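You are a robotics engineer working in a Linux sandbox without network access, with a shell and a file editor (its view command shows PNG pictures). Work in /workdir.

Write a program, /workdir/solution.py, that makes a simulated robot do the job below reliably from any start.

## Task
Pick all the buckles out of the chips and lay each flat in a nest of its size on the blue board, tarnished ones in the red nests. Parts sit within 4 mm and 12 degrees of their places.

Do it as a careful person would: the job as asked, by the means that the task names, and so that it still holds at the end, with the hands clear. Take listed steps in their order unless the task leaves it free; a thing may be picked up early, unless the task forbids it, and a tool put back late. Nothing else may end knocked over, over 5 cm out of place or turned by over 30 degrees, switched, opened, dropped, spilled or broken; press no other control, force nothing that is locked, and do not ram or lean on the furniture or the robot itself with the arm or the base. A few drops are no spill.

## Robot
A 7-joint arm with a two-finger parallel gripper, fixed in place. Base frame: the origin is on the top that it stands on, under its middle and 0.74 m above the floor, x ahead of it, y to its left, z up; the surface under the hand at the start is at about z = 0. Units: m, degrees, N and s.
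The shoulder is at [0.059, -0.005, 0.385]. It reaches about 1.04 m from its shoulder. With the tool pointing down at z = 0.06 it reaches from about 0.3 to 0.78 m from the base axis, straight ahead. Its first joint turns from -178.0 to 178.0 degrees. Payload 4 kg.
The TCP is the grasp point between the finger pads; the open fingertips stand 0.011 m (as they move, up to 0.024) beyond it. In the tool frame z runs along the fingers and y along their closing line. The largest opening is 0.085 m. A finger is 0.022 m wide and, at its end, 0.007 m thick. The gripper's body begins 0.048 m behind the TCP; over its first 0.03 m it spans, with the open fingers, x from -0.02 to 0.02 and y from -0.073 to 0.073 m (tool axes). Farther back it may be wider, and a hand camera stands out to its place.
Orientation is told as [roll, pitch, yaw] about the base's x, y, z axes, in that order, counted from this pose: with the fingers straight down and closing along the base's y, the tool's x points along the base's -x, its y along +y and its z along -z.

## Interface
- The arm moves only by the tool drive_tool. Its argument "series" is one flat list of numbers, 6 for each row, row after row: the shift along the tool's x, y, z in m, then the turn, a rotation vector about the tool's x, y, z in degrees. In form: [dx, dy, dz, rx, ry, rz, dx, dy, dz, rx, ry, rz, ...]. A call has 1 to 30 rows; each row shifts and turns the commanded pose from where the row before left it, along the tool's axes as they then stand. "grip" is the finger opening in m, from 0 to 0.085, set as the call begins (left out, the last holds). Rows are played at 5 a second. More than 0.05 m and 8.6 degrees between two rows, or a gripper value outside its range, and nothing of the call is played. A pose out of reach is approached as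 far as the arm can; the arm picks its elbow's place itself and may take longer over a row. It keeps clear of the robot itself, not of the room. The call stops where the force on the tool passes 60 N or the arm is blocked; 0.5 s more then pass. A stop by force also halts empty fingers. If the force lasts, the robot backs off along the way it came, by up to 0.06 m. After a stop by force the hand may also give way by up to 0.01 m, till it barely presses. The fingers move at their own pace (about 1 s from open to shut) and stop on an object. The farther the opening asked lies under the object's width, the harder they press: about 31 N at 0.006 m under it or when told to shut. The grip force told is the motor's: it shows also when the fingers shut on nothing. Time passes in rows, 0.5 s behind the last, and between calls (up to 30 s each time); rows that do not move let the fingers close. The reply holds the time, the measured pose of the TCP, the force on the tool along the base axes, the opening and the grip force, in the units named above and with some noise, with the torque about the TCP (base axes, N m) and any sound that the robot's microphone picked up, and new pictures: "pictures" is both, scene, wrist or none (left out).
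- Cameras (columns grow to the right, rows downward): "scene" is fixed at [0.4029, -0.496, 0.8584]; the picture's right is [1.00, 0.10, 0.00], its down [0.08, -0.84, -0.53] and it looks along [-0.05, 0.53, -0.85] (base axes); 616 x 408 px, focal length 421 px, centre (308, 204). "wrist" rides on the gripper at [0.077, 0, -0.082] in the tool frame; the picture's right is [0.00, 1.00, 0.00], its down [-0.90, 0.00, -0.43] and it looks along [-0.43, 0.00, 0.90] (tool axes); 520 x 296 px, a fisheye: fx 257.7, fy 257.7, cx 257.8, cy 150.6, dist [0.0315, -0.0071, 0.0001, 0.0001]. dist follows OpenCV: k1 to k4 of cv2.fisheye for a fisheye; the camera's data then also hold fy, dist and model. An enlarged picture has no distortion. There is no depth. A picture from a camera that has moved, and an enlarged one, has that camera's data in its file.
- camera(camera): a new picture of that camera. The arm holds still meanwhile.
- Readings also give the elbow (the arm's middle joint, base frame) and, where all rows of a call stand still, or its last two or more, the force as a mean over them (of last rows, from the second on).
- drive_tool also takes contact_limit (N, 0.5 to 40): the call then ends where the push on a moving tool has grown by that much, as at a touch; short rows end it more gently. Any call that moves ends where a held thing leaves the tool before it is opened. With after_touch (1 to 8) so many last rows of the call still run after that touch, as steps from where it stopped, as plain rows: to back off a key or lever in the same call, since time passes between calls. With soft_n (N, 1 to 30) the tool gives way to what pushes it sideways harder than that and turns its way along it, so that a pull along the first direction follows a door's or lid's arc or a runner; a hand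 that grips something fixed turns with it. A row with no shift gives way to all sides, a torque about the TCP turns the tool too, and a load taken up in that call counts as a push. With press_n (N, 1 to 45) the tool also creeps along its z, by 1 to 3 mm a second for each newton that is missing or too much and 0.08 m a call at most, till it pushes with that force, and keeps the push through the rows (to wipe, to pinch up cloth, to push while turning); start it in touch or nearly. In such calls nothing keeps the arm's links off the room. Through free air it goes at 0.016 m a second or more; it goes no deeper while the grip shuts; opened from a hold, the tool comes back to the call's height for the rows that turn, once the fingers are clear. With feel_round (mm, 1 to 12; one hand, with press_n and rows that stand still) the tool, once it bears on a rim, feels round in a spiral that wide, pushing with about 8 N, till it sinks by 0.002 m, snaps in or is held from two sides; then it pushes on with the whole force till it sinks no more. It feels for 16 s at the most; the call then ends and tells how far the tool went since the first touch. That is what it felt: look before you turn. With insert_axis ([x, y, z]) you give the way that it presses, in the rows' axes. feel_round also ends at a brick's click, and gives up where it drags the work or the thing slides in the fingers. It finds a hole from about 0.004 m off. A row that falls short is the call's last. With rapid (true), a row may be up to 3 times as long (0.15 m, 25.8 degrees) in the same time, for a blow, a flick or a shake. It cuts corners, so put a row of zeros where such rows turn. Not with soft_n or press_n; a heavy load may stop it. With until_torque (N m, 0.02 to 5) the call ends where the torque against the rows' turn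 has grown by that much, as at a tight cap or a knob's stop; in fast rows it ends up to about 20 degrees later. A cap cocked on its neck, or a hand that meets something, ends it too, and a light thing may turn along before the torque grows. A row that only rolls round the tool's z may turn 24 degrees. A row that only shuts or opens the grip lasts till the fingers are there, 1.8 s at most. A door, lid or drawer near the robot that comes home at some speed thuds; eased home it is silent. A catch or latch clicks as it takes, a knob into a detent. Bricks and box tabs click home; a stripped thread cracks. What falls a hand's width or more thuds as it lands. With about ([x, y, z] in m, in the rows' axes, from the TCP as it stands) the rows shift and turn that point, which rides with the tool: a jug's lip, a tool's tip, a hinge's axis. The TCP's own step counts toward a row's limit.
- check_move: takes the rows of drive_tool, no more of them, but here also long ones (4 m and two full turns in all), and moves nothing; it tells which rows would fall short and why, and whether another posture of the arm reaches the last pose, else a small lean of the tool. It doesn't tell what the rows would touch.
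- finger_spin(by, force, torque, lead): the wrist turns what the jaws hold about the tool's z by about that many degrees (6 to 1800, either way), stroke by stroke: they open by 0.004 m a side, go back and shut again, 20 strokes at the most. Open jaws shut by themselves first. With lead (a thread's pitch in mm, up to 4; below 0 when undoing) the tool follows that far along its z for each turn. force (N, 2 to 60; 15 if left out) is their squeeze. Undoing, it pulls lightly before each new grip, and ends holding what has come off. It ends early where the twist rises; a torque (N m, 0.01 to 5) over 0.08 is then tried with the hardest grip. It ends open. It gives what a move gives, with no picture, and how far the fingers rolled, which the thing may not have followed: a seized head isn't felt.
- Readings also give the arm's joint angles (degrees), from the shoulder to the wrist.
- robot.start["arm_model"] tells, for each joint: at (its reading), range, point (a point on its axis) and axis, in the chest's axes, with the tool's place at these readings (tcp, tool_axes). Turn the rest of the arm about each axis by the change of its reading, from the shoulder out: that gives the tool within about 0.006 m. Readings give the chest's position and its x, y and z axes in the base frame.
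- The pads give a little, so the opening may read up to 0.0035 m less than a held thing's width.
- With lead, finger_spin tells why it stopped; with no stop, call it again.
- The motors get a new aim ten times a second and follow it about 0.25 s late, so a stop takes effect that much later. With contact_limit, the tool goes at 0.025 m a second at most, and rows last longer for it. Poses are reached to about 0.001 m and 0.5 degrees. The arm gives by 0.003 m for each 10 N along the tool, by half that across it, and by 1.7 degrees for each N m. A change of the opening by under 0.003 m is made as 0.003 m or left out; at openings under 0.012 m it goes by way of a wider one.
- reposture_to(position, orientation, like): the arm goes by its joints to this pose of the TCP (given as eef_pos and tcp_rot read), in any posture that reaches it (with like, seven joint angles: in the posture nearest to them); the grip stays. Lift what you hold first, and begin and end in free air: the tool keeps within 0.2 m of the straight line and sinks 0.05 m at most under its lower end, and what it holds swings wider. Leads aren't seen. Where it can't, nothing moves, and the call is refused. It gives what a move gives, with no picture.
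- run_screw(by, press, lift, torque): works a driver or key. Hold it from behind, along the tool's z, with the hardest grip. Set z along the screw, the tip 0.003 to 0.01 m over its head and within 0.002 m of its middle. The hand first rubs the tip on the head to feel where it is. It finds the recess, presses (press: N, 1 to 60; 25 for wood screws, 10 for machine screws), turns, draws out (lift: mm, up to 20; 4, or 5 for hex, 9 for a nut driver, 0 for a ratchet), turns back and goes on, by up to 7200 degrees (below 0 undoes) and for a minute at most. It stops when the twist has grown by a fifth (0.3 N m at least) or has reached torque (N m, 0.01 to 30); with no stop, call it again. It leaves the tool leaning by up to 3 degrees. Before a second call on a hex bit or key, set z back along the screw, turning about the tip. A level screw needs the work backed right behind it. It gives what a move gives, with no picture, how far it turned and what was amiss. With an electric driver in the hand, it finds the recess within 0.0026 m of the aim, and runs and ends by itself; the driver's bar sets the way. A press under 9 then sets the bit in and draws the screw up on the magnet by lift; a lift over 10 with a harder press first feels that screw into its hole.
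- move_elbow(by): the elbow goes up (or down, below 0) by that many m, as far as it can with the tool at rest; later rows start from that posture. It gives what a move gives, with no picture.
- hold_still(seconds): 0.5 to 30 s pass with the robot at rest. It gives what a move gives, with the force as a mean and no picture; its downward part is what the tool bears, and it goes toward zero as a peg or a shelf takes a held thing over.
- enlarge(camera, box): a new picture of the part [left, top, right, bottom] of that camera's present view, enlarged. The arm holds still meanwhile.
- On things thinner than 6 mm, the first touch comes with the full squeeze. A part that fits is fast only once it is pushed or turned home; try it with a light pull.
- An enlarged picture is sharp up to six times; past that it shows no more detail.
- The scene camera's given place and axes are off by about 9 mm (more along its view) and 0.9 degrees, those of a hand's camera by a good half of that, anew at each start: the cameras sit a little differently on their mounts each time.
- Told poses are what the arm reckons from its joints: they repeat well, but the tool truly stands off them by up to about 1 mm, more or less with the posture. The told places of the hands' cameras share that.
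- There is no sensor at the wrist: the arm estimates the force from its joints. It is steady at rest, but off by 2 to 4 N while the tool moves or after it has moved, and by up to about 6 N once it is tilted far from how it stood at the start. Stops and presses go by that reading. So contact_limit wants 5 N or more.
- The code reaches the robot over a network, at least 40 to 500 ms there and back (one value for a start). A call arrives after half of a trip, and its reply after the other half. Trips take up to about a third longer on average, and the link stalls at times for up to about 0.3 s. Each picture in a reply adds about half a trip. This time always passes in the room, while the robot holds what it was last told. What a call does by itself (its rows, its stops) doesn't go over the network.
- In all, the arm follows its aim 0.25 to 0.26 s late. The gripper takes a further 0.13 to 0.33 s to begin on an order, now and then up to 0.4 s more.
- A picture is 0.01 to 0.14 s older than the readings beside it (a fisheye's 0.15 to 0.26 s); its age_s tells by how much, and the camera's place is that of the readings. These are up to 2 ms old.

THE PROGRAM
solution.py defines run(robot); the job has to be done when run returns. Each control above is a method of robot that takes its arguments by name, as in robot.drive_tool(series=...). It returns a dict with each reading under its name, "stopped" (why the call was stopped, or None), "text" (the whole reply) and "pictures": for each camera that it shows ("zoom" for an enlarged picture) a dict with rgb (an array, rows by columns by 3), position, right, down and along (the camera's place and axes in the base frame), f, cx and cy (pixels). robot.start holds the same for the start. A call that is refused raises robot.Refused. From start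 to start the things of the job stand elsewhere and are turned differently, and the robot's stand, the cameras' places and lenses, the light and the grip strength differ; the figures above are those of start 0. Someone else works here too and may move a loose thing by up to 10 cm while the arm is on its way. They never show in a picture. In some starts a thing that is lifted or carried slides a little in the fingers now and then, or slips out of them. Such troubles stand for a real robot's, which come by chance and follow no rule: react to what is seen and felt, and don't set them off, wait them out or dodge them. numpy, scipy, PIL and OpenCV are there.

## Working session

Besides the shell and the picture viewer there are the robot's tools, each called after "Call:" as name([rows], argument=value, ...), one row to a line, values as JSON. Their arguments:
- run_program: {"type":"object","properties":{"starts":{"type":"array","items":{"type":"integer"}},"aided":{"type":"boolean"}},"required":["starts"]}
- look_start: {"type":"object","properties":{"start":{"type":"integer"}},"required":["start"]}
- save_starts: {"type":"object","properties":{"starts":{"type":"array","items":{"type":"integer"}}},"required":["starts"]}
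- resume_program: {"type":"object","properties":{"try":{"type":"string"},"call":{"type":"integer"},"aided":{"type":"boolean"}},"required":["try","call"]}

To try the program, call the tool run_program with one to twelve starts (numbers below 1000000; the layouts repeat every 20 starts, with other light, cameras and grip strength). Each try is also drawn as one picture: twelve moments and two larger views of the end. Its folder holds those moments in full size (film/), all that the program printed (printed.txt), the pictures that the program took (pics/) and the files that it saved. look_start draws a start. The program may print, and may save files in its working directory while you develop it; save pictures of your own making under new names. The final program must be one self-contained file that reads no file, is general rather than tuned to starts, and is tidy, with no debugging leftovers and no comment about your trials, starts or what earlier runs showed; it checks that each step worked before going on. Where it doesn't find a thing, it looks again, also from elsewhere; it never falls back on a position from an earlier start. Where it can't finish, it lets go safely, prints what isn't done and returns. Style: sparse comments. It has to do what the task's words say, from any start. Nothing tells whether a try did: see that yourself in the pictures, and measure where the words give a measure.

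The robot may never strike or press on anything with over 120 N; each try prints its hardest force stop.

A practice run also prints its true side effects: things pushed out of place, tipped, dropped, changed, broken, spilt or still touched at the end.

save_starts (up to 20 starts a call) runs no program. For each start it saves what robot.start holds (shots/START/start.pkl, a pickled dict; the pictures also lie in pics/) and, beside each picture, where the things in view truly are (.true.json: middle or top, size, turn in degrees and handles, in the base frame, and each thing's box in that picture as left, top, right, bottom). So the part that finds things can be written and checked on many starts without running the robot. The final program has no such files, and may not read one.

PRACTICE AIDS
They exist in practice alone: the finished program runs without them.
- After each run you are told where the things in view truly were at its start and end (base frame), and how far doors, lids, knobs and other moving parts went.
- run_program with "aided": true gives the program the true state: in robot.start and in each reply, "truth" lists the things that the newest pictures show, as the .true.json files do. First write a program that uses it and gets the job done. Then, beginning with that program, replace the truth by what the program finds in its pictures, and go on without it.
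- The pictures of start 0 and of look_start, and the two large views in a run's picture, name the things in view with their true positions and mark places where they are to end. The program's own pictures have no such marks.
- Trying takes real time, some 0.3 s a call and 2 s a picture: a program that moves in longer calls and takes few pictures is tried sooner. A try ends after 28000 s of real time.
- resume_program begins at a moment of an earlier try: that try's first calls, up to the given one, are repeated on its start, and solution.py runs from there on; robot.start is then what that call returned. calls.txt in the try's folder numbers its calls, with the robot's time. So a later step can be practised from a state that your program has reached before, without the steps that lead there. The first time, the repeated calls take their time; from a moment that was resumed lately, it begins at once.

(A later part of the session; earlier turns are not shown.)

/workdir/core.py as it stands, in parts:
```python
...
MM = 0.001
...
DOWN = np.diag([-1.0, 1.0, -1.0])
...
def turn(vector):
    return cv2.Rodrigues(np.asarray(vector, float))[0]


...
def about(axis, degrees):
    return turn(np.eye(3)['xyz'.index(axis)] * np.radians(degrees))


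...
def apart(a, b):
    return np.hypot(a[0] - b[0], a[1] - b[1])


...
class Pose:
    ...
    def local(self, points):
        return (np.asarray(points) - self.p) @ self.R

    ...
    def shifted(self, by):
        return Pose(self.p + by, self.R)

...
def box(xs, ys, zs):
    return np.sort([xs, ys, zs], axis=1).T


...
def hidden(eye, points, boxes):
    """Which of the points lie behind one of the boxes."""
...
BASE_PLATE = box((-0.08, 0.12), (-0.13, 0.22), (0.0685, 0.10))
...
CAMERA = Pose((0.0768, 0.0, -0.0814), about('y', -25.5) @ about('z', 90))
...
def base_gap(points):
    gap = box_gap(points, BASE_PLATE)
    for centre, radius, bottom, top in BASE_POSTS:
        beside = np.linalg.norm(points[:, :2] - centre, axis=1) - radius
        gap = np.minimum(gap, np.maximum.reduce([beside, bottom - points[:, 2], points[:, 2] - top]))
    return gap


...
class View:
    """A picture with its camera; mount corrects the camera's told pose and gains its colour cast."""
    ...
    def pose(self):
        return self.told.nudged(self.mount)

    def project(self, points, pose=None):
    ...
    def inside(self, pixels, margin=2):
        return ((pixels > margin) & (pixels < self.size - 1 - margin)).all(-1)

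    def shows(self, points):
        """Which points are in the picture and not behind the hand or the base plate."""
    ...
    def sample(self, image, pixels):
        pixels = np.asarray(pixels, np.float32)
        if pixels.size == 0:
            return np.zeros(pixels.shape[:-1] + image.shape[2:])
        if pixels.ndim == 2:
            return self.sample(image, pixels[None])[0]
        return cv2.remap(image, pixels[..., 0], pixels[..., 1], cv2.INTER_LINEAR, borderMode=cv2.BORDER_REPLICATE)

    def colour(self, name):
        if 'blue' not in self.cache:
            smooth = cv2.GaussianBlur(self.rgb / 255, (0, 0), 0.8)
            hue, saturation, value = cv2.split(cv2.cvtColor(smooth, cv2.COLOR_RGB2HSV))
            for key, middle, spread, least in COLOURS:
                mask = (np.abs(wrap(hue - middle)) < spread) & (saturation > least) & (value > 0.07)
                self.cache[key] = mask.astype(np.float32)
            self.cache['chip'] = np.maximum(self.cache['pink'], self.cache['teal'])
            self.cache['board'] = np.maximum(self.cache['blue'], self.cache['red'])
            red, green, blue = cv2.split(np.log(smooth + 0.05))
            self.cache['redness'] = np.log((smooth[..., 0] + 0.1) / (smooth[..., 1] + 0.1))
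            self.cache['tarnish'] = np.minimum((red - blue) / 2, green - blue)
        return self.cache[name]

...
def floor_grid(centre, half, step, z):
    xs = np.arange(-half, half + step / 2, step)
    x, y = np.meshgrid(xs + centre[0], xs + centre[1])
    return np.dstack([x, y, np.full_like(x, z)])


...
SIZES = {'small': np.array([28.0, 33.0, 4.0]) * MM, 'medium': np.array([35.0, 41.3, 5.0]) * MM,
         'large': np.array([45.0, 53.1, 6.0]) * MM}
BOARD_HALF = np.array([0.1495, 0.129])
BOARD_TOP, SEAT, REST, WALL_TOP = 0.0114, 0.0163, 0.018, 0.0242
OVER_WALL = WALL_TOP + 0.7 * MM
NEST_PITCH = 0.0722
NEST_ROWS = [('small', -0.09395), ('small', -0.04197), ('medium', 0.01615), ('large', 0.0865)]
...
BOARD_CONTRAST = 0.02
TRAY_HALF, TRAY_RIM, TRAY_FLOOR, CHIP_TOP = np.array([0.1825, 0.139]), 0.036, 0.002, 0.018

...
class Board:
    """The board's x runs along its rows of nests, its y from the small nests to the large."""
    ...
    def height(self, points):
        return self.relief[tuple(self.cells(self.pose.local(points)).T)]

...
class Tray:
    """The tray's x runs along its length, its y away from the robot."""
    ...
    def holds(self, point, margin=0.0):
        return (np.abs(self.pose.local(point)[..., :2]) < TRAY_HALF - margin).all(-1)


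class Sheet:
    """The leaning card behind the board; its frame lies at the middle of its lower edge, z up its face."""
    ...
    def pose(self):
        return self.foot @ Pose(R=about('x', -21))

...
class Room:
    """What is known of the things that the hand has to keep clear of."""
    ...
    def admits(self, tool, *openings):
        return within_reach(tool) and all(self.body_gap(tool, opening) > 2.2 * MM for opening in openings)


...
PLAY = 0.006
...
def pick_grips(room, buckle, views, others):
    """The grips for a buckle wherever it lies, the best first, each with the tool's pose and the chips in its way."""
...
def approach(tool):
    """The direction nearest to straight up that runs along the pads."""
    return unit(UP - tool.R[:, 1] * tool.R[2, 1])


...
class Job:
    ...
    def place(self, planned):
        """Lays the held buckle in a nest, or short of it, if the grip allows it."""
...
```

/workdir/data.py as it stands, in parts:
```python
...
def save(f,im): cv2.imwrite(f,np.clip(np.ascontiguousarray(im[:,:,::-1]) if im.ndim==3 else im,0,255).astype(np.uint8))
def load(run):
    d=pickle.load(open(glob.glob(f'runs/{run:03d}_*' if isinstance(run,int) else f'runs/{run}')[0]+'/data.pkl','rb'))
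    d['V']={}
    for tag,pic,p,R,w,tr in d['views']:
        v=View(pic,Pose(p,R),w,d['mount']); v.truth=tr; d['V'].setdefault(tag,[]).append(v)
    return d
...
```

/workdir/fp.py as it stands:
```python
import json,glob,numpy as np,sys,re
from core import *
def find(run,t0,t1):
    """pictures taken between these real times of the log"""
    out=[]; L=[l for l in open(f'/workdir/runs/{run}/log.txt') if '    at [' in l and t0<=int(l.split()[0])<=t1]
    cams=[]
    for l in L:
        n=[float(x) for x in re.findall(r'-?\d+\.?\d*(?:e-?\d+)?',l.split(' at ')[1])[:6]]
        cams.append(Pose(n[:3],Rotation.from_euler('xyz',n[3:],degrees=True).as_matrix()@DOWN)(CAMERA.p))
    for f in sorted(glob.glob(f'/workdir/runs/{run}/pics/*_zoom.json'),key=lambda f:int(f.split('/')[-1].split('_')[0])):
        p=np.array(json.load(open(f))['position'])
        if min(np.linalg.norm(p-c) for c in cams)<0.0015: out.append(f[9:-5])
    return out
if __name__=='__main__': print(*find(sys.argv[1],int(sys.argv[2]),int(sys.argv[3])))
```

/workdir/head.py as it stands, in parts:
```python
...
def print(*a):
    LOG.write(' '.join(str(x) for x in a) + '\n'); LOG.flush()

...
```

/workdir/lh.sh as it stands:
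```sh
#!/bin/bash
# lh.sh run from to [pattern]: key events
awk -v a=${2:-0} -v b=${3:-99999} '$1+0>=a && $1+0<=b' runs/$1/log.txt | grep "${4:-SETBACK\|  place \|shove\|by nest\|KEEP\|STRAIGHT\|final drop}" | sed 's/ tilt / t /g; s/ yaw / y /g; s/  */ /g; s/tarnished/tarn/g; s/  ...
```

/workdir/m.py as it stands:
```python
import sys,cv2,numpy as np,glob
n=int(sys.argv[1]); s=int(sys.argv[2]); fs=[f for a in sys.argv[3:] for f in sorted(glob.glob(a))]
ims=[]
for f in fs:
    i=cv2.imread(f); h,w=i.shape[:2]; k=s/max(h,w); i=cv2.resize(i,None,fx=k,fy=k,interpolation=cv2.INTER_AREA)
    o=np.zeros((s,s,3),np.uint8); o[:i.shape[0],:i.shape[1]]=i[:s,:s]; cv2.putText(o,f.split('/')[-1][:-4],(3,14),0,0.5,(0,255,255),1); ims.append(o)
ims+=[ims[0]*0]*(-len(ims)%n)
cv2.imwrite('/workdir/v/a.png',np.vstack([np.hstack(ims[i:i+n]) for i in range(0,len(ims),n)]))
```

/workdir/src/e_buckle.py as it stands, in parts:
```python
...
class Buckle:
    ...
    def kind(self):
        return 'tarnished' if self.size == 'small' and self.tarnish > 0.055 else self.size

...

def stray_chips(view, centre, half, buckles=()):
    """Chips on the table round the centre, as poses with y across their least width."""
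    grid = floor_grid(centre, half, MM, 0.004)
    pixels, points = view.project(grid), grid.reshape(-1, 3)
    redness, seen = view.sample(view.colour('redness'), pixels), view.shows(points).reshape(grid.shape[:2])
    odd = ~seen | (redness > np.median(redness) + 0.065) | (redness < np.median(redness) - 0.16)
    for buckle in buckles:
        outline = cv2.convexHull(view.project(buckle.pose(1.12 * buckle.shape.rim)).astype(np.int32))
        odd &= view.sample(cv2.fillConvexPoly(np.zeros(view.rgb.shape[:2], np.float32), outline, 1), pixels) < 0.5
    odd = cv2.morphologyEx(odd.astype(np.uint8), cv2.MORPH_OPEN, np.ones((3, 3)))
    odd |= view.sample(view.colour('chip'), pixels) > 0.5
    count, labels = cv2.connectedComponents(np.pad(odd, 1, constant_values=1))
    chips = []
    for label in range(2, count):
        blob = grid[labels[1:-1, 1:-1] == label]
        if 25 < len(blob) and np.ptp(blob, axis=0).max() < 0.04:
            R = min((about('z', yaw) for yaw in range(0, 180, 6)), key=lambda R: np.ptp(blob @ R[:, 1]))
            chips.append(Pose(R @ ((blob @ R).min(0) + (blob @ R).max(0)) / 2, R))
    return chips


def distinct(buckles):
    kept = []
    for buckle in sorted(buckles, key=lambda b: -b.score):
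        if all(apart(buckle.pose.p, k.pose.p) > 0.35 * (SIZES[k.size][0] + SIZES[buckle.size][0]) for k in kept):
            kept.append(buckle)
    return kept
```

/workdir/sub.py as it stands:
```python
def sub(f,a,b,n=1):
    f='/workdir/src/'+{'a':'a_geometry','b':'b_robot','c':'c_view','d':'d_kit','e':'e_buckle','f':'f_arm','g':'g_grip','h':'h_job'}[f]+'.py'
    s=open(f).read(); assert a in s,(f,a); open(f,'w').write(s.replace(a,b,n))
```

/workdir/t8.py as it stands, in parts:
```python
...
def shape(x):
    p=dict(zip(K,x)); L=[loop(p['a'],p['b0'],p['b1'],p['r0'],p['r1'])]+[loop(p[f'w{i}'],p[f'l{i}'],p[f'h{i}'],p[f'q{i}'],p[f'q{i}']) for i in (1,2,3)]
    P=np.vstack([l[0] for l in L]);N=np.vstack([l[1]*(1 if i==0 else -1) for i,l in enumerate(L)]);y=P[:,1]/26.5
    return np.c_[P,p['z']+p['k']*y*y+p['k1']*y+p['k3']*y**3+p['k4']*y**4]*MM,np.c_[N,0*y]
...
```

View /workdir/v/a.png

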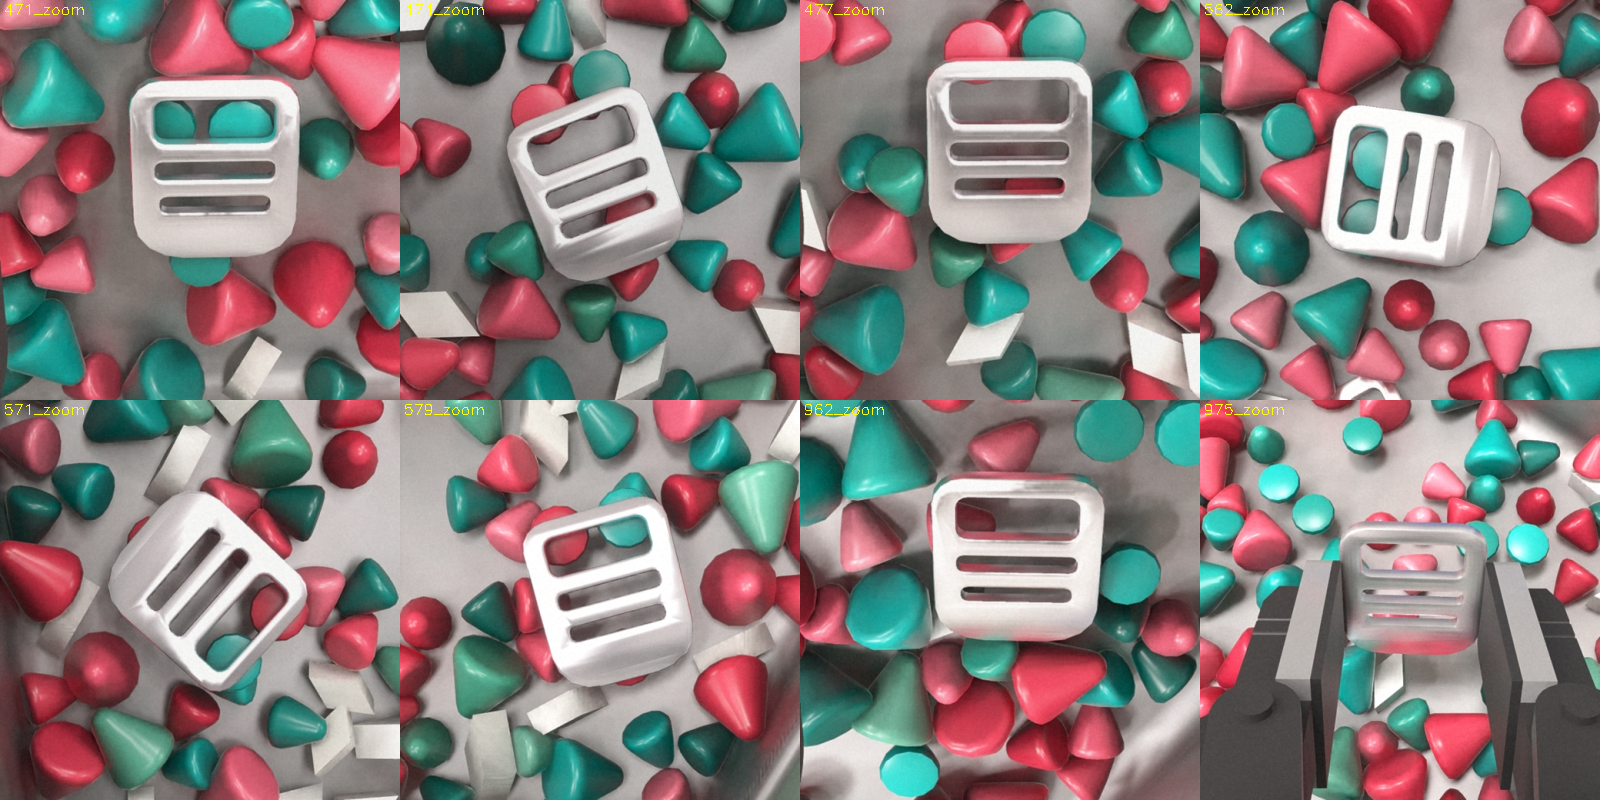

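```bash
cd /workdir && for s in 80 81 82 83 86 89 96 97; do grep "calibrated" runs/020_start$s/log.txt | tail -1 | sed 's/  */ /g' | cut -c1-130; python3 - <<E
import re,numpy as np
num=lambda s:[float(x) for x in re.findall(r'-?\d+\.?\d*(?:e-?\d+)?',s)]
d=[];last=None
for l in open('runs/020_start$s/log.txt'):
    if '    at [' in l: last=num(l.split(' at ')[1])
    if '  seen' in l and 'true' in l:
        a=num(l.split('seen')[1]); t=num(l.split('true')[1])
        if a[5]>0.7 and abs(last[3])+abs(last[4])<28:
            e=np.array(a[:3])-t[:3]; h=np.radians(last[5]); d.append([e[0]*np.cos(h)+e[1]*np.sin(h),-e[0]*np.sin(h)+e[1]*np.cos(h),e[2],e[0],e[1]])
d=np.array(d); print('   $s',len(d),'cam-frame, z, base-frame',np.median(d,0).round(1),d.std(0).round(1))
E
done
```

```text
 52 calibrated [0.06 1.4 7.29] [ 0.4 -0.12 0.06] miss [0.22, 0.11, 0.18, 0.1]
   80 50 cam-frame, z, base-frame [-0.3  0.2  0.2  0.7  0.2] [1.1 0.8 0.4 0.7 1.1]
 44 calibrated [-6.08 0.79 -8.18] [-0.42 -0.38 0.08] miss [0.2, 0.15, 0.14, 0.21]
   81 44 cam-frame, z, base-frame [ 0.5  0.3  0.3 -0.1  0.6] [0.4 0.5 0.5 0.3 0.3]
 52 calibrated [ 2.93 0.42 11.3 ] [-0.23 -0.47 -0.02] miss [0.3, 0.3, 0.29, 0.13]
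   82 58 cam-frame, z, base-frame [ 0.1 -0.4  0.1  0.5 -0.1] [0.4 0.4 0.3 0.3 0.3]
 38 calibrated [-1.26 3.51 4.64] [-0.14 0.25 0.04] miss [0.16, 0.08, 0.29, 0.18]
   83 50 cam-frame, z, base-frame [ 0.   0.3  0.   0.6 -0.5] [0.6 0.7 0.5 0.5 0.4]
 48 calibrated [-0.1 -1.81 8.66] [ 0.01 0.15 -0.08] miss [0.21, 0.15, 0.25, 0.09]
   86 33 cam-frame, z, base-frame [ 0.4  0.3  0.1 -0.5  0.4] [0.4 0.5 0.4 0.4 0.4]
 49 calibrated [-0.78 0.07 5.31] [-0.34 0.62 -0.19] miss [0.38, 0.11, 0.3, 0.33]
   89 59 cam-frame, z, base-frame [0.3 0.6 0.1 0.4 0.5] [0.6 0.4 0.3 0.4 0.6]
 54 calibrated [-2.2 0.01 1.05] [-0.1 0.28 0.07] miss [0.19, 0.16, 0.07, 0.19]
   96 48 cam-frame, z, base-frame [-0.1  0.2  0.   0.1  0.3] [0.5 0.4 0.4 0.4 0.3]
 47 calibrated [-1.77 5.39 -3.79] [-0.34 0.06 -0.04] miss [0.26, 0.27, 0.14, 0.21]
   97 59 cam-frame, z, base-frame [ 0.5  0.1  0.  -0.4  0.3] [0.9 0.9 0.8 0.9 1.1]
```

```bash
cd /workdir && cp -r src src_020 && cat x_hard.py && cat t36.py | head -60
```

```text
LIMIT = 1900
def run(robot):
    job = Job(robot); job.find_kit(); room = job.room
    hard = [i for i in range(8) if nest_grips(room, room.board.nests[i]) and room.board.nests[i].grips[0][0] > 5]
    keep = set(hard) | {i + 4 for i in hard if i < 4 and room.board.nests[i].grips[0][0] > 10}
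    note('KEEP', keep)
    for i, nest in enumerate(room.board.nests):
        if i not in keep: nest.buckle = Buckle(nest.size, room.board.pose @ nest.seat)
    job.survey_tray()
    job.loose = [b for b in job.loose if b.score > 0.4 and job.open_nests(b.kind)]
    job.work()
    job.retire()
    print('open', [room.board.nests.index(n) for n in job.open_nests()])
import json, types, os, importlib.util, sys
os.makedirs('/tmp/t36', exist_ok=True); os.chdir('/tmp/t36')
spec = importlib.util.spec_from_file_location('S', '/workdir/solution.py'); S = importlib.util.module_from_spec(spec); spec.loader.exec_module(S)
globals().update({k: v for k, v in vars(S).items() if not k.startswith('__')})
import pickle
start = pickle.load(open('/workdir/shots/0/start.pkl', 'rb'))
class Refused(Exception): pass
class Robot:
    Refused = Refused
    def __init__(s): s.start = dict(start); s.pose = Pose(start['eef_pos'], DOWN); s.w = 0.085
    def reply(s, **k):
        e = Rotation.from_matrix(s.pose.R @ DOWN).as_euler('xyz', degrees=True)
        return dict(s.start, eef_pos=s.pose.p.tolist(), tcp_rot=e.tolist(), width=s.w, stopped=None, **k)
    def drive_tool(s, series, grip=None, **k):
        for r in np.reshape(series, (-1, 6)): s.pose = s.pose @ Pose(r[:3], turn(np.radians(r[3:])))
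        if grip is not None: s.w = grip
        return s.reply()
    def check_move(s, series): return {}
    def move_elbow(s, by): return s.reply()
    def enlarge(s, camera, box):
        c = s.pose @ CAMERA
        return s.reply(pictures={'zoom': dict(rgb=np.random.randint(0, 255, (600, 600, 3)).astype(np.uint8), position=c.p, right=c.R[:, 0], down=c.R[:, 1], along=c.R[:, 2], f=900, cx=300, cy=450)})
job = Job(Robot()); room = job.room
room.board = Board(Pose((0.086, 0.266, 0))); room.sheet = Sheet(room.board); room.tray = Tray(room.board.pose @ Pose((0.37, 0.006, 0)))
room.sheet.half = 0.212; room.sheet.foot = room.board.pose @ Pose((0.17, 0.16, 0))
for i in (0, 1):
    nest = room.board.nests[i]; b = Buckle('small', Pose()); b.expect(room.board.pose @ nest.seat, 0.004, 0.004); job.loose = [b]
    job.arm.travel(Pose((0.1, 0.33, 0.2), aimed(90)))
    print(job.shove(b, nest, resting(0.004)), len(b.guesses))
    job.handle(b); print(job.loose, b.misses)
b = Buckle('small', Pose((0.4, 0, 0.002))); print(job.check_side(b, []))
print(os.listdir('views'))
```

```bash
cd /workdir && python3 m.py 4 375 $(python3 fp.py 020_start86 870 912 | tr ' ' '\n' | head -8 | sed 's/$/.png/'); cat data.py | head -30
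```

```text
from core import *
import pickle,glob
def save(f,im): cv2.imwrite(f,np.clip(np.ascontiguousarray(im[:,:,::-1]) if im.ndim==3 else im,0,255).astype(np.uint8))
def load(run):
    d=pickle.load(open(glob.glob(f'runs/{run:03d}_*' if isinstance(run,int) else f'runs/{run}')[0]+'/data.pkl','rb'))
    d['V']={}
    for tag,pic,p,R,w,tr in d['views']:
        v=View(pic,Pose(p,R),w,d['mount']); v.truth=tr; d['V'].setdefault(tag,[]).append(v)
    return d
def grid(ims,n,size=None):
    ims=[cv2.resize(i,size,interpolation=cv2.INTER_AREA) if size else i for i in ims]
    ims=ims+[ims[0]*0]*(-len(ims)%n)
    return np.vstack([np.hstack(ims[i:i+n]) for i in range(0,len(ims),n)])
RUNS=['008_start9']+[f'009_start{s}' for s in (24,26,28,30,33,35,37,38)]
def loadcal(r):
    d=load(r); c=pickle.load(open('cal.pkl','rb'))[r]; d['mount'][:]=c[0]; d['board']=c[1:]
    seen={}
    for v in d['views']:
        for k in v[5] or []: seen[tuple(np.round(k['centre'][:2], 2))] = k
    d['T']=[]
    for k in seen.values():
        if all(apart(k['centre'],j['centre'])>0.005 for j in d['T']): d['T'].append(k)
    return d
def size_of(k): return 'small' if k['name'][0] in 'st' else k['name'].split()[0]
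def dots(v,P,z=1,col=(255,255,0),im=None):
    if im is None: im=cv2.resize(v.rgb,None,fx=z,fy=z,interpolation=cv2.INTER_CUBIC)
    for a,c in (v.project(P)+.5)*z-.5: cv2.circle(im,(int(a*16),int(c*16)),16,col,-1,cv2.LINE_AA,4)
    return im
def centre_truth(d,v):
    return min(d['T'],key=lambda k:np.linalg.norm(v.project(np.array(k['centre']))-260))
```

View /workdir/v/a.png

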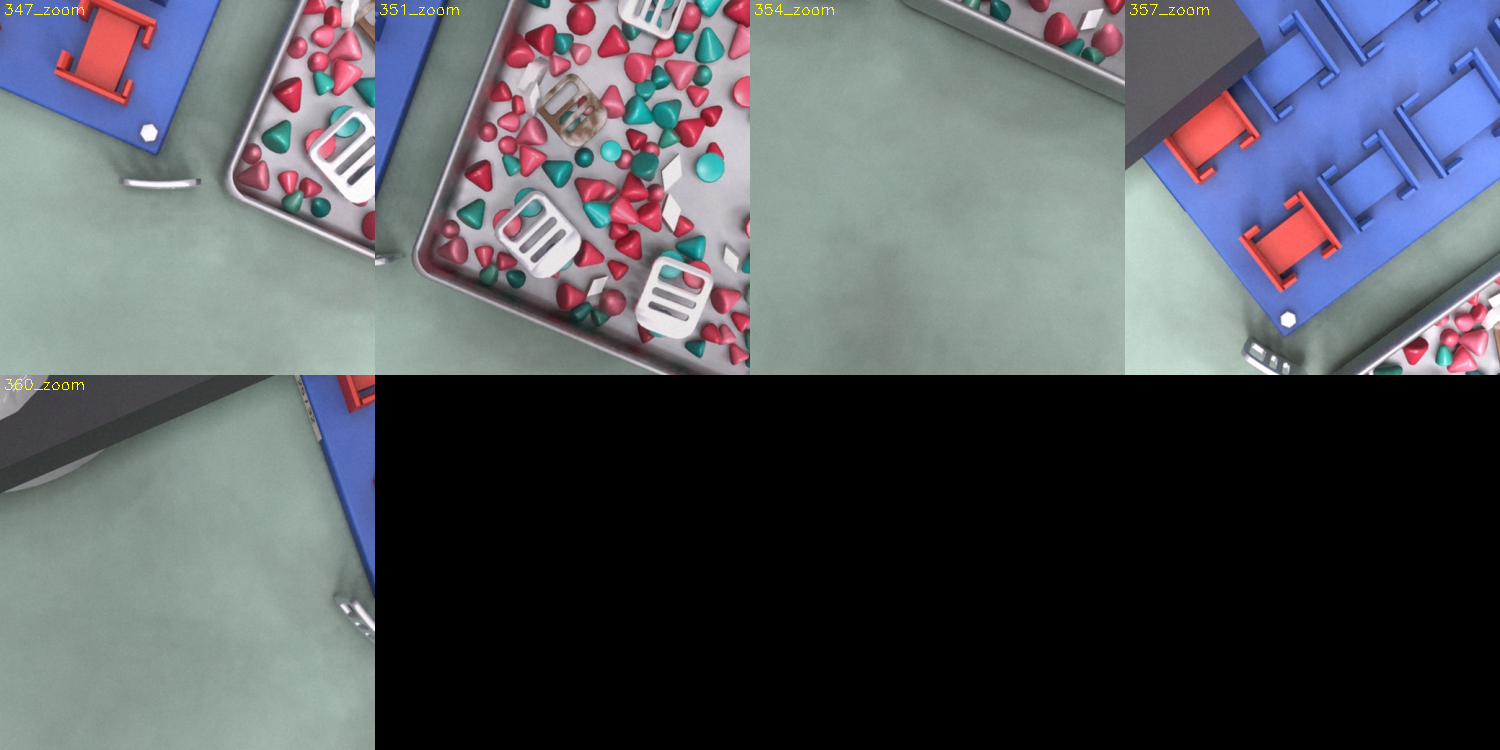

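```bash
cd /workdir && cat > rv.py <<'E'
"""views of a run, rebuilt from its pictures and log"""
import json,glob,re
from data import *
num=lambda s:[float(x) for x in re.findall(r'-?\d+\.?\d*(?:e-?\d+)?',s)]
def room_in(run):
    L=open(f'runs/{run}/log.txt').read().splitlines(); g=lambda k:num([l for l in L if k in l][-1].split(k)[1])
    r=Room(); b=g('board at'); r.board=Board(Pose(b[:3],about('z',b[3]))); t=g('tray aligned'); r.tray=Tray(Pose(t[:3],about('z',t[3])))
    s=g(' sheet '); r.sheet=Sheet(r.board); r.sheet.half=0.212; r.sheet.foot=r.board.pose@Pose(s[:3],about('z',s[3]))
    c=g('calibrated'); return r,np.r_[np.array(c[:3])*MM,np.radians(c[3:6])],L
def views_in(run,t0=0,t1=1e9,want=lambda v:True):
    r,mount,L=room_in(run); T=[]
    for l in L:
        if '    at [' in l:
            n=num(l.split(' at ')[1]); T.append((int(l.split()[0]),Pose(n[:3],Rotation.from_euler('xyz',n[3:6],degrees=True).as_matrix()@DOWN),num(l.split(' w ')[1])[0]))
    C=np.array([t[1](CAMERA.p) for t in T]); at=0; gains=None
    W=[]
    for f in sorted(glob.glob(f'runs/{run}/pics/*_wrist.json'))[1:4]:
        p=json.load(open(f)); p['rgb']=cv2.imread(f[:-4]+'png')[:,:,::-1]; W.append(View(p))
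    gains=r.tray.gains(W)
    for f in sorted(glob.glob(f'runs/{run}/pics/*_zoom.json'),key=lambda f:int(f.split('/')[-1].split('_')[0])):
        p=json.load(open(f)); d=np.linalg.norm(C[at:]-p['position'],axis=1); k=np.nonzero(d<0.002)[0]
        if not len(k): continue
        at+=k[0]
        if not t0<=T[at][0]<=t1: continue
        p['rgb']=cv2.imread(f[:-4]+'png')[:,:,::-1]; v=View(p,T[at][1],T[at][2],mount,gains); v.t=T[at][0]; v.name=f.split('/')[-1][:-5]
        if want(v): yield r,v
def aim(v,z): e=v.pose.p; a=v.pose.R[:,2]; return e+a*(z-e[2])/a[2]
E
cat > t40.py <<'E'
from rv import *
for r,v in views_in('020_start86',870,912):
    for z,name in ((0.0114+0.002,'screw'),):
        g=floor_grid((0,0),0.16,0.0005,z); P=r.board.pose(g); px=v.project(P); m=(v.sample(v.colour('board'),px)<.5)&v.inside(px)&(abs(g[...,0])<0.147)&(abs(g[...,1])<0.126)&(abs(g[...,0])>0.13)&(abs(g[...,1])>0.11)
        if m.sum()>50: print(v.name,g[m].mean(0)/MM,np.ptp(g[m],axis=0)/MM)
    xs=np.arange(-0.15,0.15,0.002); P=r.board.pose(np.c_[xs,xs*0-0.129,xs*0+0.006]); m=(v.sample(v.colour('board'),v.project(P))<.5)&v.shows(P)
    if m.any(): print(v.name,'label',xs[m].round(3))
E
python3 t40.py
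```

```text
347_zoom [ 142.46923077 -121.28653846   13.4       ] [8.5 9.5 0. ]
357_zoom [ 142.4962406  -121.65789474   13.4       ] [8. 9. 0.]
```

```bash
cd /workdir && cat > e1.py <<'E'
from sub import sub
import re
s=open('src/e_buckle.py').read()
i,j=s.index('def stray_chips'),s.index('def distinct')
s=s[:i]+'''def strays(view, room, centre, half, buckles):
    """What else lies on the table or board round the centre, as poses with x along it, each with its length."""
    grid = floor_grid(centre, half, MM, centre[2] + 0.004)
    points, eye = grid.reshape(-1, 3), view.pose.p

    def behind(pose, *boxes):
        return hidden(pose.local(eye), pose.local(points), boxes)

    def colour(name):
        return view.sample(view.colour(name), pixels).ravel()

    pixels, board = view.project(grid), room.board.pose
    known = (~view.shows(points) | (base_gap(points) < 0.008) | behind(Pose(), BASE_PLATE + [[-0.004], [0.004]])
             | behind(room.tray.pose, box(*np.outer(TRAY_HALF + 0.005, (-1, 1)), (0, TRAY_RIM + 0.002)))
             | behind(room.sheet.pose, box((-0.225, 0.225), (-0.012, 0.1), (-0.02, 0.33))) | behind(board, *BOARD_FITTINGS))
    for buckle in buckles:
        if apart(buckle.pose.p, centre) < 1.5 * half + 0.04:
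            known |= behind(buckle.pose, np.outer((-0.5, 0.5), SIZES[buckle.size] + 0.005))
    over_board = behind(board, box(*np.outer(BOARD_HALF + 0.002, (-1, 1)), (0, BOARD_TOP + 0.002)))
    redness, table = colour('redness'), ~known & ~over_board
    usual = np.median(redness[table]) if table.sum() > 500 else 9
    plain = (abs(redness - usual + 0.05) < 0.11) | (over_board & (colour('board') > 0.3))
    odd = (~known & (~plain | (colour('chip') > 0.5))).reshape(grid.shape[:2]).astype(np.uint8)
    odd = cv2.morphologyEx(cv2.morphologyEx(odd, cv2.MORPH_OPEN, np.ones((2, 2))), cv2.MORPH_CLOSE, np.ones((3, 3)))
    count, labels = cv2.connectedComponents(np.pad(odd, 1, constant_values=1))
    things = []
    for label in range(2, count):
        blob = grid[labels[1:-1, 1:-1] == label]
        if len(blob) > 25:
            R = min((about('z', yaw) for yaw in range(0, 180, 3)), key=lambda R: np.ptp(blob @ R[:, 1]))
            low, high = (blob @ R).min(0), (blob @ R).max(0)
            if high[0] - low[0] < 0.07 and high[1] - low[1] > 1.5 * MM:
                things.append((Pose(R @ (low + high) / 2, R), high[0] - low[0]))
    return things


'''+s[j:]
open('src/e_buckle.py','w').write(s)
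sub('d',"NEST_PITCH =","""BOARD_FITTINGS = [box((-0.06, 0.06), (-0.132, -0.127), (0, 0.013))] + [
    box((s * 0.135, s * 0.15), (t * 0.114, t * 0.129), (0.01, 0.017)) for s in (-1, 1) for t in (-1, 1)]
NEST_PITCH =""")
sub('d',"0.036, 0.002, 0.018","0.036, 0.004, 0.018")
E
python3 e1.py && python3 build.py core && cat > t41.py <<'E'
from rv import *
import sys
ims=[];n=0
for run in sys.argv[1:]:
  L=open(f'runs/{run}/log.txt').read().splitlines()
  for r,v in views_in(run,70):
    c=aim(v,0.01); dist=np.linalg.norm(c-v.pose.p)
    if r.tray.holds(c,0.03) or v.opening<0.08: continue
    c[2]=0.017 if r.board.height(c[None])[0] else 0
    B=[]
    for l in L:
        if '  seen <' in l and abs(int(l.split()[0])-v.t)<25:
            k=num(l.split('seen')[1]); z=l.split('<')[1].split()[0].replace('tarnished','small'); B.append(Buckle(z,Pose(np.array(k[:3])*MM,about('z',k[3]))))
        if 'by nest' in l and int(l.split()[0])<v.t+25:
            k=num(l.split('by nest')[1]); nest=min(r.board.nests,key=lambda n:apart(n.place,np.array(k[:2])*MM))
            if abs(k[3])<3: B.append(Buckle(nest.size,r.board.pose@nest.seat))
    half=min(0.9*dist*260/v.f,0.14); n+=1
    T=strays(v,r,c,half,B)
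    if T:
        im=v.rgb.copy()
        for p,l in T: cv2.polylines(im,[v.project(p([(-l/2,0,0),(l/2,0,0)])).astype(np.int32)],False,(255,255,0),3); cv2.circle(im,tuple(v.project(p.p).astype(int).tolist()),40,(255,255,0),2)
        cv2.putText(im,f'{run[-2:]} {v.t}',(5,40),0,1.3,(255,255,0),3); ims.append(im)
print(n,len(ims)); save('v/a.png',grid(ims[::max(1,-(-len(ims)//40))],8,(200,200)))
E
time python3 t41.py 020_start86 020_start96 020_start81 020_start82 020_start97
```

```text
578 120
real	0m41.357s
user	0m40.422s
sys	0m1.006s
```

View /workdir/v/a.png

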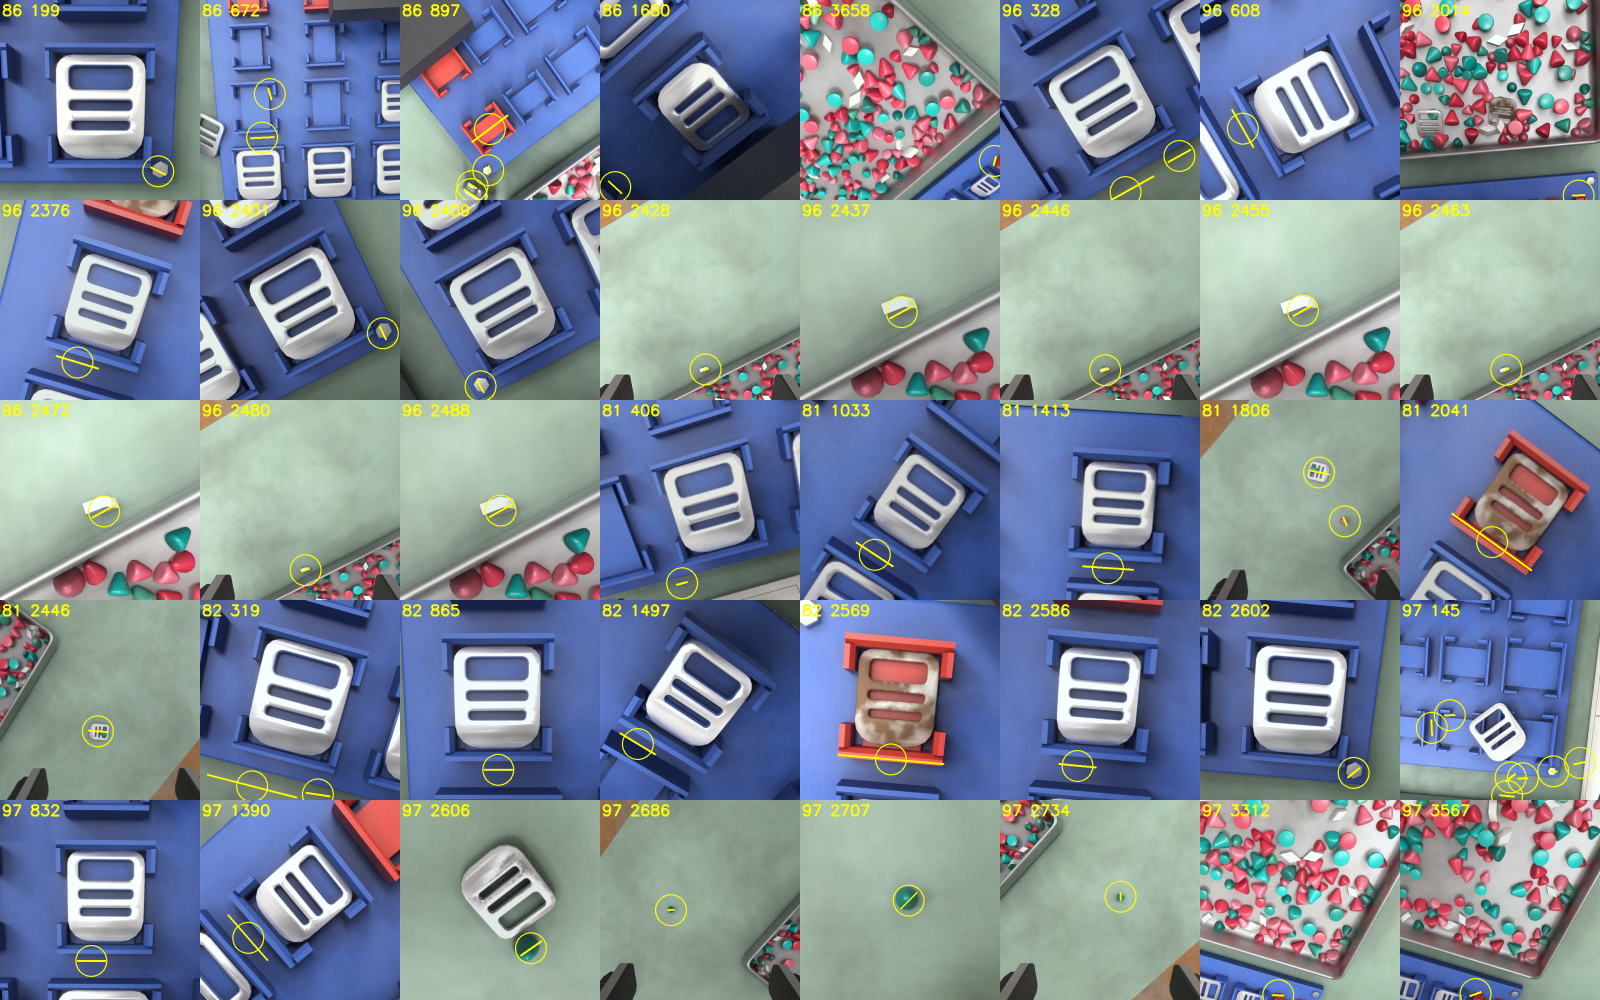

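```bash
cd /workdir && cat > e1.py <<'E'
from sub import sub
sub('e',"        return hidden(pose.local(eye), pose.local(points), boxes)","        return hidden(pose.local(eye), pose.local(eye + (points - eye) * eye[2] / (eye[2] - points[0, 2])), boxes)")
sub('e',"""    plain = (abs(redness - usual + 0.05) < 0.11) | (over_board & (colour('board') > 0.3))
    odd = (~known & (~plain | (colour('chip') > 0.5))).reshape(grid.shape[:2]).astype(np.uint8)
""","""    red_nests = [box(*(nest.place[:2] + np.outer((-1, 1), nest.half + 0.002)).T, (0, WALL_TOP + MM))
                 for nest in room.board.nests if nest.red]
    plain = (((abs(redness - usual + 0.05) < 0.11) | (colour('value') < 0.2) | (over_board & (colour('blue') > 0.3)))
             & (colour('chip') < 0.5)) | (behind(board, *red_nests) & (colour('saturation') > 0.3))
    odd = (~known & ~plain).reshape(grid.shape[:2]).astype(np.uint8)
""")
sub('c',"            self.cache['chip'] =","            self.cache.update(saturation=saturation, value=value)\n            self.cache['chip'] =")
E
python3 e1.py && python3 build.py core && time python3 t41.py 020_start86 020_start96 020_start81 020_start82 020_start97 020_start89 020_start80 020_start83
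```

```text
899 65
real	1m13.824s
user	1m12.996s
sys	0m1.008s
```

View /workdir/v/a.png

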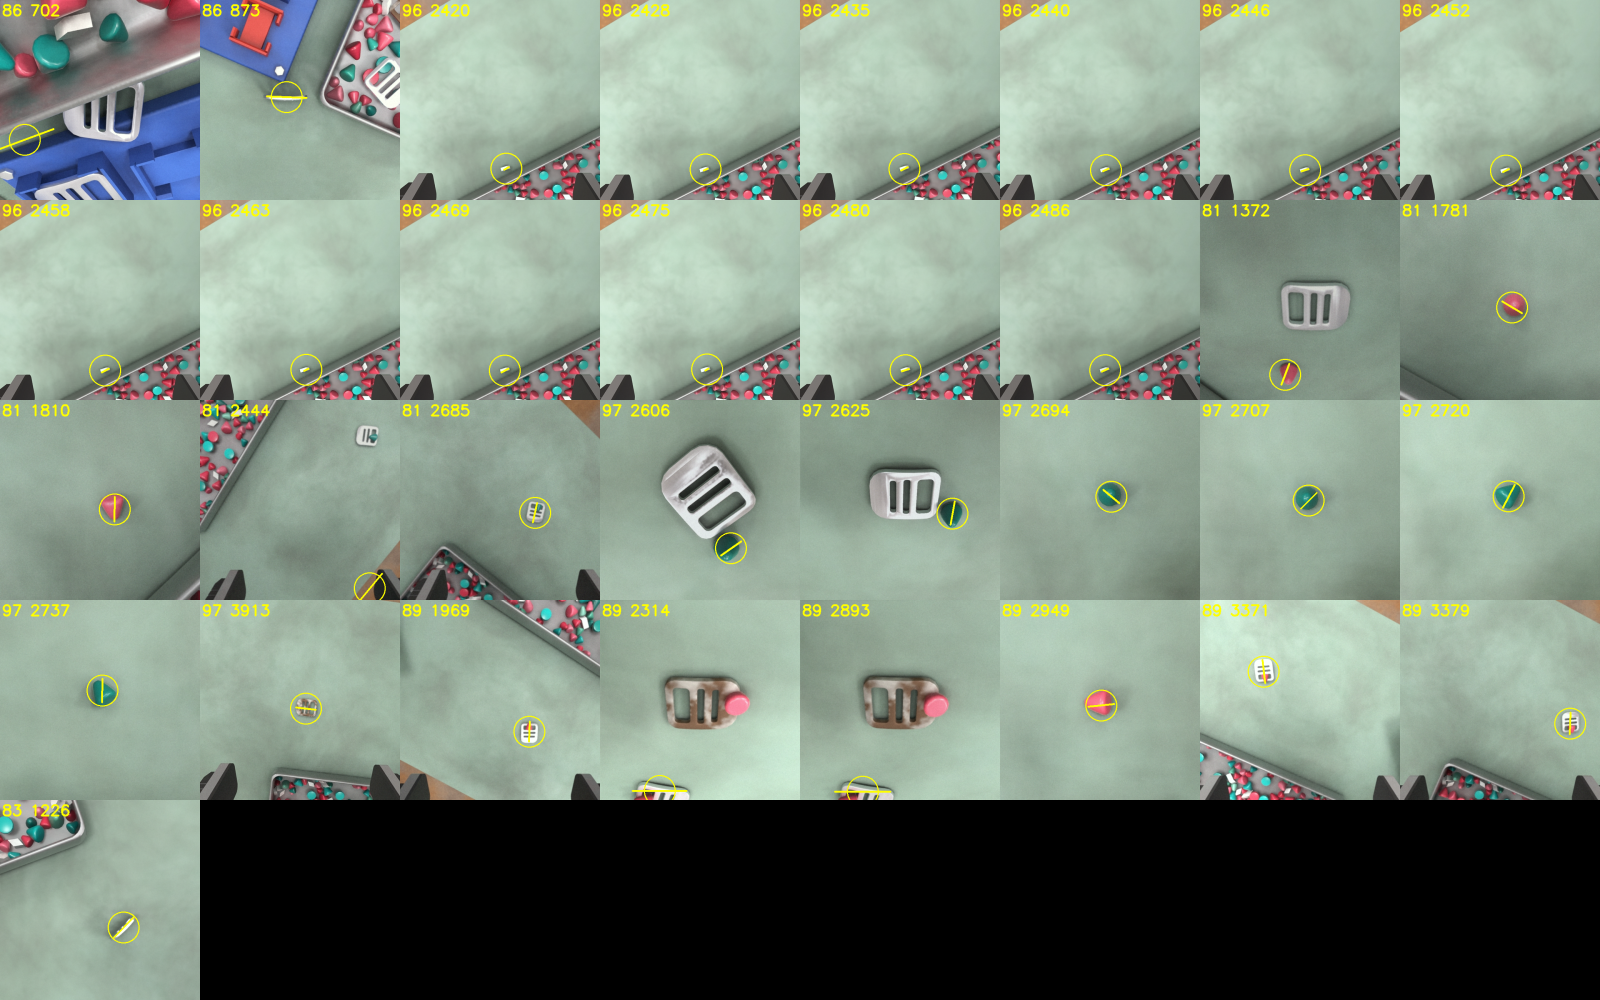

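```bash
cd /workdir && for s in 81 89 97; do W=100 ./lh.sh 020_start$s 0 99999 '  chip \|lifted' | paste - - ; done; t=$(grep "  chip " runs/020_start97/log.txt | head -1 | awk '{print $1}'); awk -v t=$t '$1>=t-5 && $1<=t+1' runs/020_start97/log.txt | sed 's/\] \[.* F / F /' | cut -c1-100
```

```text
1802 chip [469 -292 4] asked 2.6 width 2.9 1.6	1803 lifted 2.3 0.8
1824 chip [471 -280 4] asked 2.6 width 4.4 4.6	1826 lifted 4.4 4.8
2962 chip [353 -326 4] asked 2.6 width 11.5 0.0	2963 lifted 3.7 7.4
2702 chip [376 -398 4] asked 2.6 width 8.2 0.2	2703 lifted 2.0 0.0
2715 chip [377 -399 4] asked 2.6 width 4.8 3.4	2716 lifted 3.7 0.0
2732 chip [377 -380 4] asked 2.6 width 3.1 0.9	2733 lifted 2.7 0.0
2749 chip [370 -381 4] asked 2.6 width 11.2 0.0	2751 lifted 4.4 5.0
3920 chip [366 -334 4] asked 18.6 width 27.5 27.1	3921 lifted 27.5 27.1
2697     at [ 0.3755 -0.3982  0.0255 F [1.4, 3.7, -0.8] w 0.0296 0.0 e [-0.6  0.2 -0.5]  
2698     at [ 0.3756 -0.3982  0.0255 F [1.5, 3.6, -0.7] w 0.0187 0.1 e [0. 0. 0.]  
2699     at [ 0.3755 -0.3982  0.0254 F [1.6, 3.6, -0.7] w 0.0156 0.0 e [0. 0. 0.]  
2700     at [ 0.3756 -0.3982  0.0254 F [1.4, 3.5, -0.8] w 0.0116 0.0 e [0. 0. 0.]  
2701     at [ 0.3756 -0.3982  0.0253 F [1.6, 3.6, -1.0] w 0.0085 0.1 e [0. 0. 0.]  
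2702     at [ 0.3757 -0.3984  0.0267 F [-2.0, 2.9, -3.1] w 0.0061 1.9 e [0. 0. 0.]  
2702     at [ 0.3757 -0.3984  0.0266 F [-2.0, 2.8, -3.1] w 0.0082 0.2 e [0. 0. 0.]  
2702   chip [ 376. -398.    4.] asked 2.6 width 8.2 0.2
2703     at [ 0.3766 -0.3983  0.0557 F [0.3, 1.1, -3.5] w 0.002 0.0 e [ 0.5  0.1 -0.3]  
2703   lifted 2.0 0.0
```

```bash
cd /workdir && cat x_tidy.py; grep -l "  chip " runs/01*/log.txt | tr '\n' ' '; for f in $(grep -l "  chip " runs/01[5-9]*/log.txt | head -4); do grep "  chip \|lifted" $f | sed 's/  */ /g; s/asked//; s/width//' | paste - - | cut -c1-70 | head -8; echo; done
```

```text
def run(robot):
    job = Job(robot)
    arm = job.arm
    if 'wrist' not in robot.start['pictures'] or True:
        robot.start.setdefault('pictures', {}).update(robot.camera(camera='wrist')['pictures'])
        arm.reply = robot.hold_still(seconds=0.5)
    room = job.room
    room.board = Board(Pose((0.1777, 0.2692, 0), about('z', -45.05)))
    room.tray = Tray(room.board.pose @ Pose((0.372, 0.004, 0))); room.sheet = Sheet(room.board)
    arm.mount[:] = np.r_[np.array([-0.63,-1.9,-13.19])*MM, np.radians([-0.03,-0.16,0.18])]
    arm.grip(0.034)
    arm.move(arm.pose.shifted(0.012 * UP), 0.004)
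    arm.move(arm.pose.shifted(0.06 * UP))
    print(job.tidy())
runs/013_start24/log.txt runs/014_start20/log.txt runs/015_start49/log.txt runs/017_start48/log.txt runs/017_start51/log.txt 1046 chip [ 326. -329. 4.]  2.9	1216 chip [ 242. -184. 4.]  3.2
1228 chip [ 257. -221. 4.]  2.2	1237 chip [ 231. -211. 4.]  2.9
1247 chip [ 317. -201. 4.]  2.9	1257 chip [ 230. -211. 4.]  0.0
1265 chip [ 258. -201. 4.]  0.4	1276 chip [ 285. -237. 4.]  3.6
1284 chip [ 225. -205. 4.]  0.0	1292 chip [ 210. -250. 4.]  4.0
1301 chip [ 225. -204. 4.]  0.0	1311 chip [ 231. -235. 4.]  3.6
1320 chip [ 219. -210. 4.]  0.0	1332 chip [ 220. -210. 4.]  0.0
1349 chip [ 219. -207. 4.]  0.0	1370 chip [ 218. -207. 4.]  0.0

 183 chip [424. -94. 4.]  2.6  3.2 0.4	 185 lifted 2.9 0.1
 323 chip [ 317. -216. 4.]  2.6  2.2 0.6	 325 lifted 2.2 0.3
 345 chip [ 299. -205. 4.]  2.6  3.2 3.0	 347 lifted 2.9 1.0
 366 chip [ 295. -180. 4.]  2.6  3.2 1.6	 368 lifted 2.9 0.2
 388 chip [ 237. -227. 4.]  5.8  7.9 7.6	 390 lifted 7.6 5.3
 413 chip [ 346. -205. 4.]  2.6  11.5 0.1	 414 lifted 2.5 3.0
 437 chip [ 293. -180. 4.]  2.6  10.8 0.2	 438 lifted 2.5 2.4
 752 chip [ 323. -280. 4.]  9.0  9.4 3.4	 754 lifted 9.4 3.4

 188 chip [ 323. -272. 4.]  5.8  8.0 6.8	 190 lifted 8.0 7.1
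 219 chip [ 364. -269. 4.]  5.8  7.5 6.5	 221 lifted 7.5 7.1
 246 chip [ 321. -208. 4.]  2.6  4.0 3.4	 248 lifted 4.0 3.4
 266 chip [ 291. -203. 4.]  2.6  11.2 0.1	 268 lifted 2.7 1.4
 377 chip [ 354. -289. 4.]  2.6  11.5 0.0	 378 lifted 4.5 3.9
 395 chip [ 314. -275. 4.]  2.6  4.0 3.6	 396 lifted 3.5 3.8
 416 chip [ 334. -268. 4.]  2.6  2.7 2.8	 417 lifted 2.5 0.7
 428 chip [ 348. -271. 4.]  2.6  3.2 1.1	 430 lifted 2.7 1.4
```

```bash
cd /workdir && cat > t42.py <<'E'
from rv import *
import time
r,_,_=room_in('020_start83')
def count(b):
    o=[(g,t) for g,t,c in pick_grips(r,b,[],[])]
    ok=[i for i,(g,t) in enumerate(o) if r.admits(t,g.width,g.width+PLAY) and r.admits(t.shifted(0.035*approach(t)),g.width+PLAY)]
    return len(o),len(ok),ok[:1]
for d in range(0,360,45):
    R=turn(about('z',d)[:,0]*np.radians(29))@about('z',-143); t=time.time()
    print(d,count(Buckle('small',Pose((0.321,0.381,0.014),R))),round(time.time()-t,1))
print('level',[count(Buckle('small',Pose((0.321,0.381,0.016),about('z',y)))) for y in (0,30,60,90)])
print(r.sheet.foot.p, r.tray.pose.p)
E
python3 t42.py; grep "tray aligned\| sheet " runs/020_start8[36]/log.txt | cut -c15-
```

```text
0 (49, 2, [35]) 0.2
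45 (77, 52, [0]) 0.3
90 (0, 0, []) 0.1
135 (0, 0, []) 0.1
180 (19, 0, []) 0.1
225 (14, 3, [2]) 0.1
270 (31, 1, [25]) 0.2
315 (0, 0, []) 0.1
level [(227, 135, [0]), (95, 57, [0]), (51, 35, [0]), (180, 99, [0])]
[0.25854239 0.43056038 0.        ] [0.456 0.271 0.   ]
83/log.txt:  60 sheet [0.173 0.165 0.   ] 0.3
83/log.txt:  60 tray aligned [0.456 0.271 0.   ] 0.0
86/log.txt:  66 sheet [0.17  0.161 0.   ] 2.3
86/log.txt:  66 tray aligned [0.454 0.271 0.   ] -0.5
```

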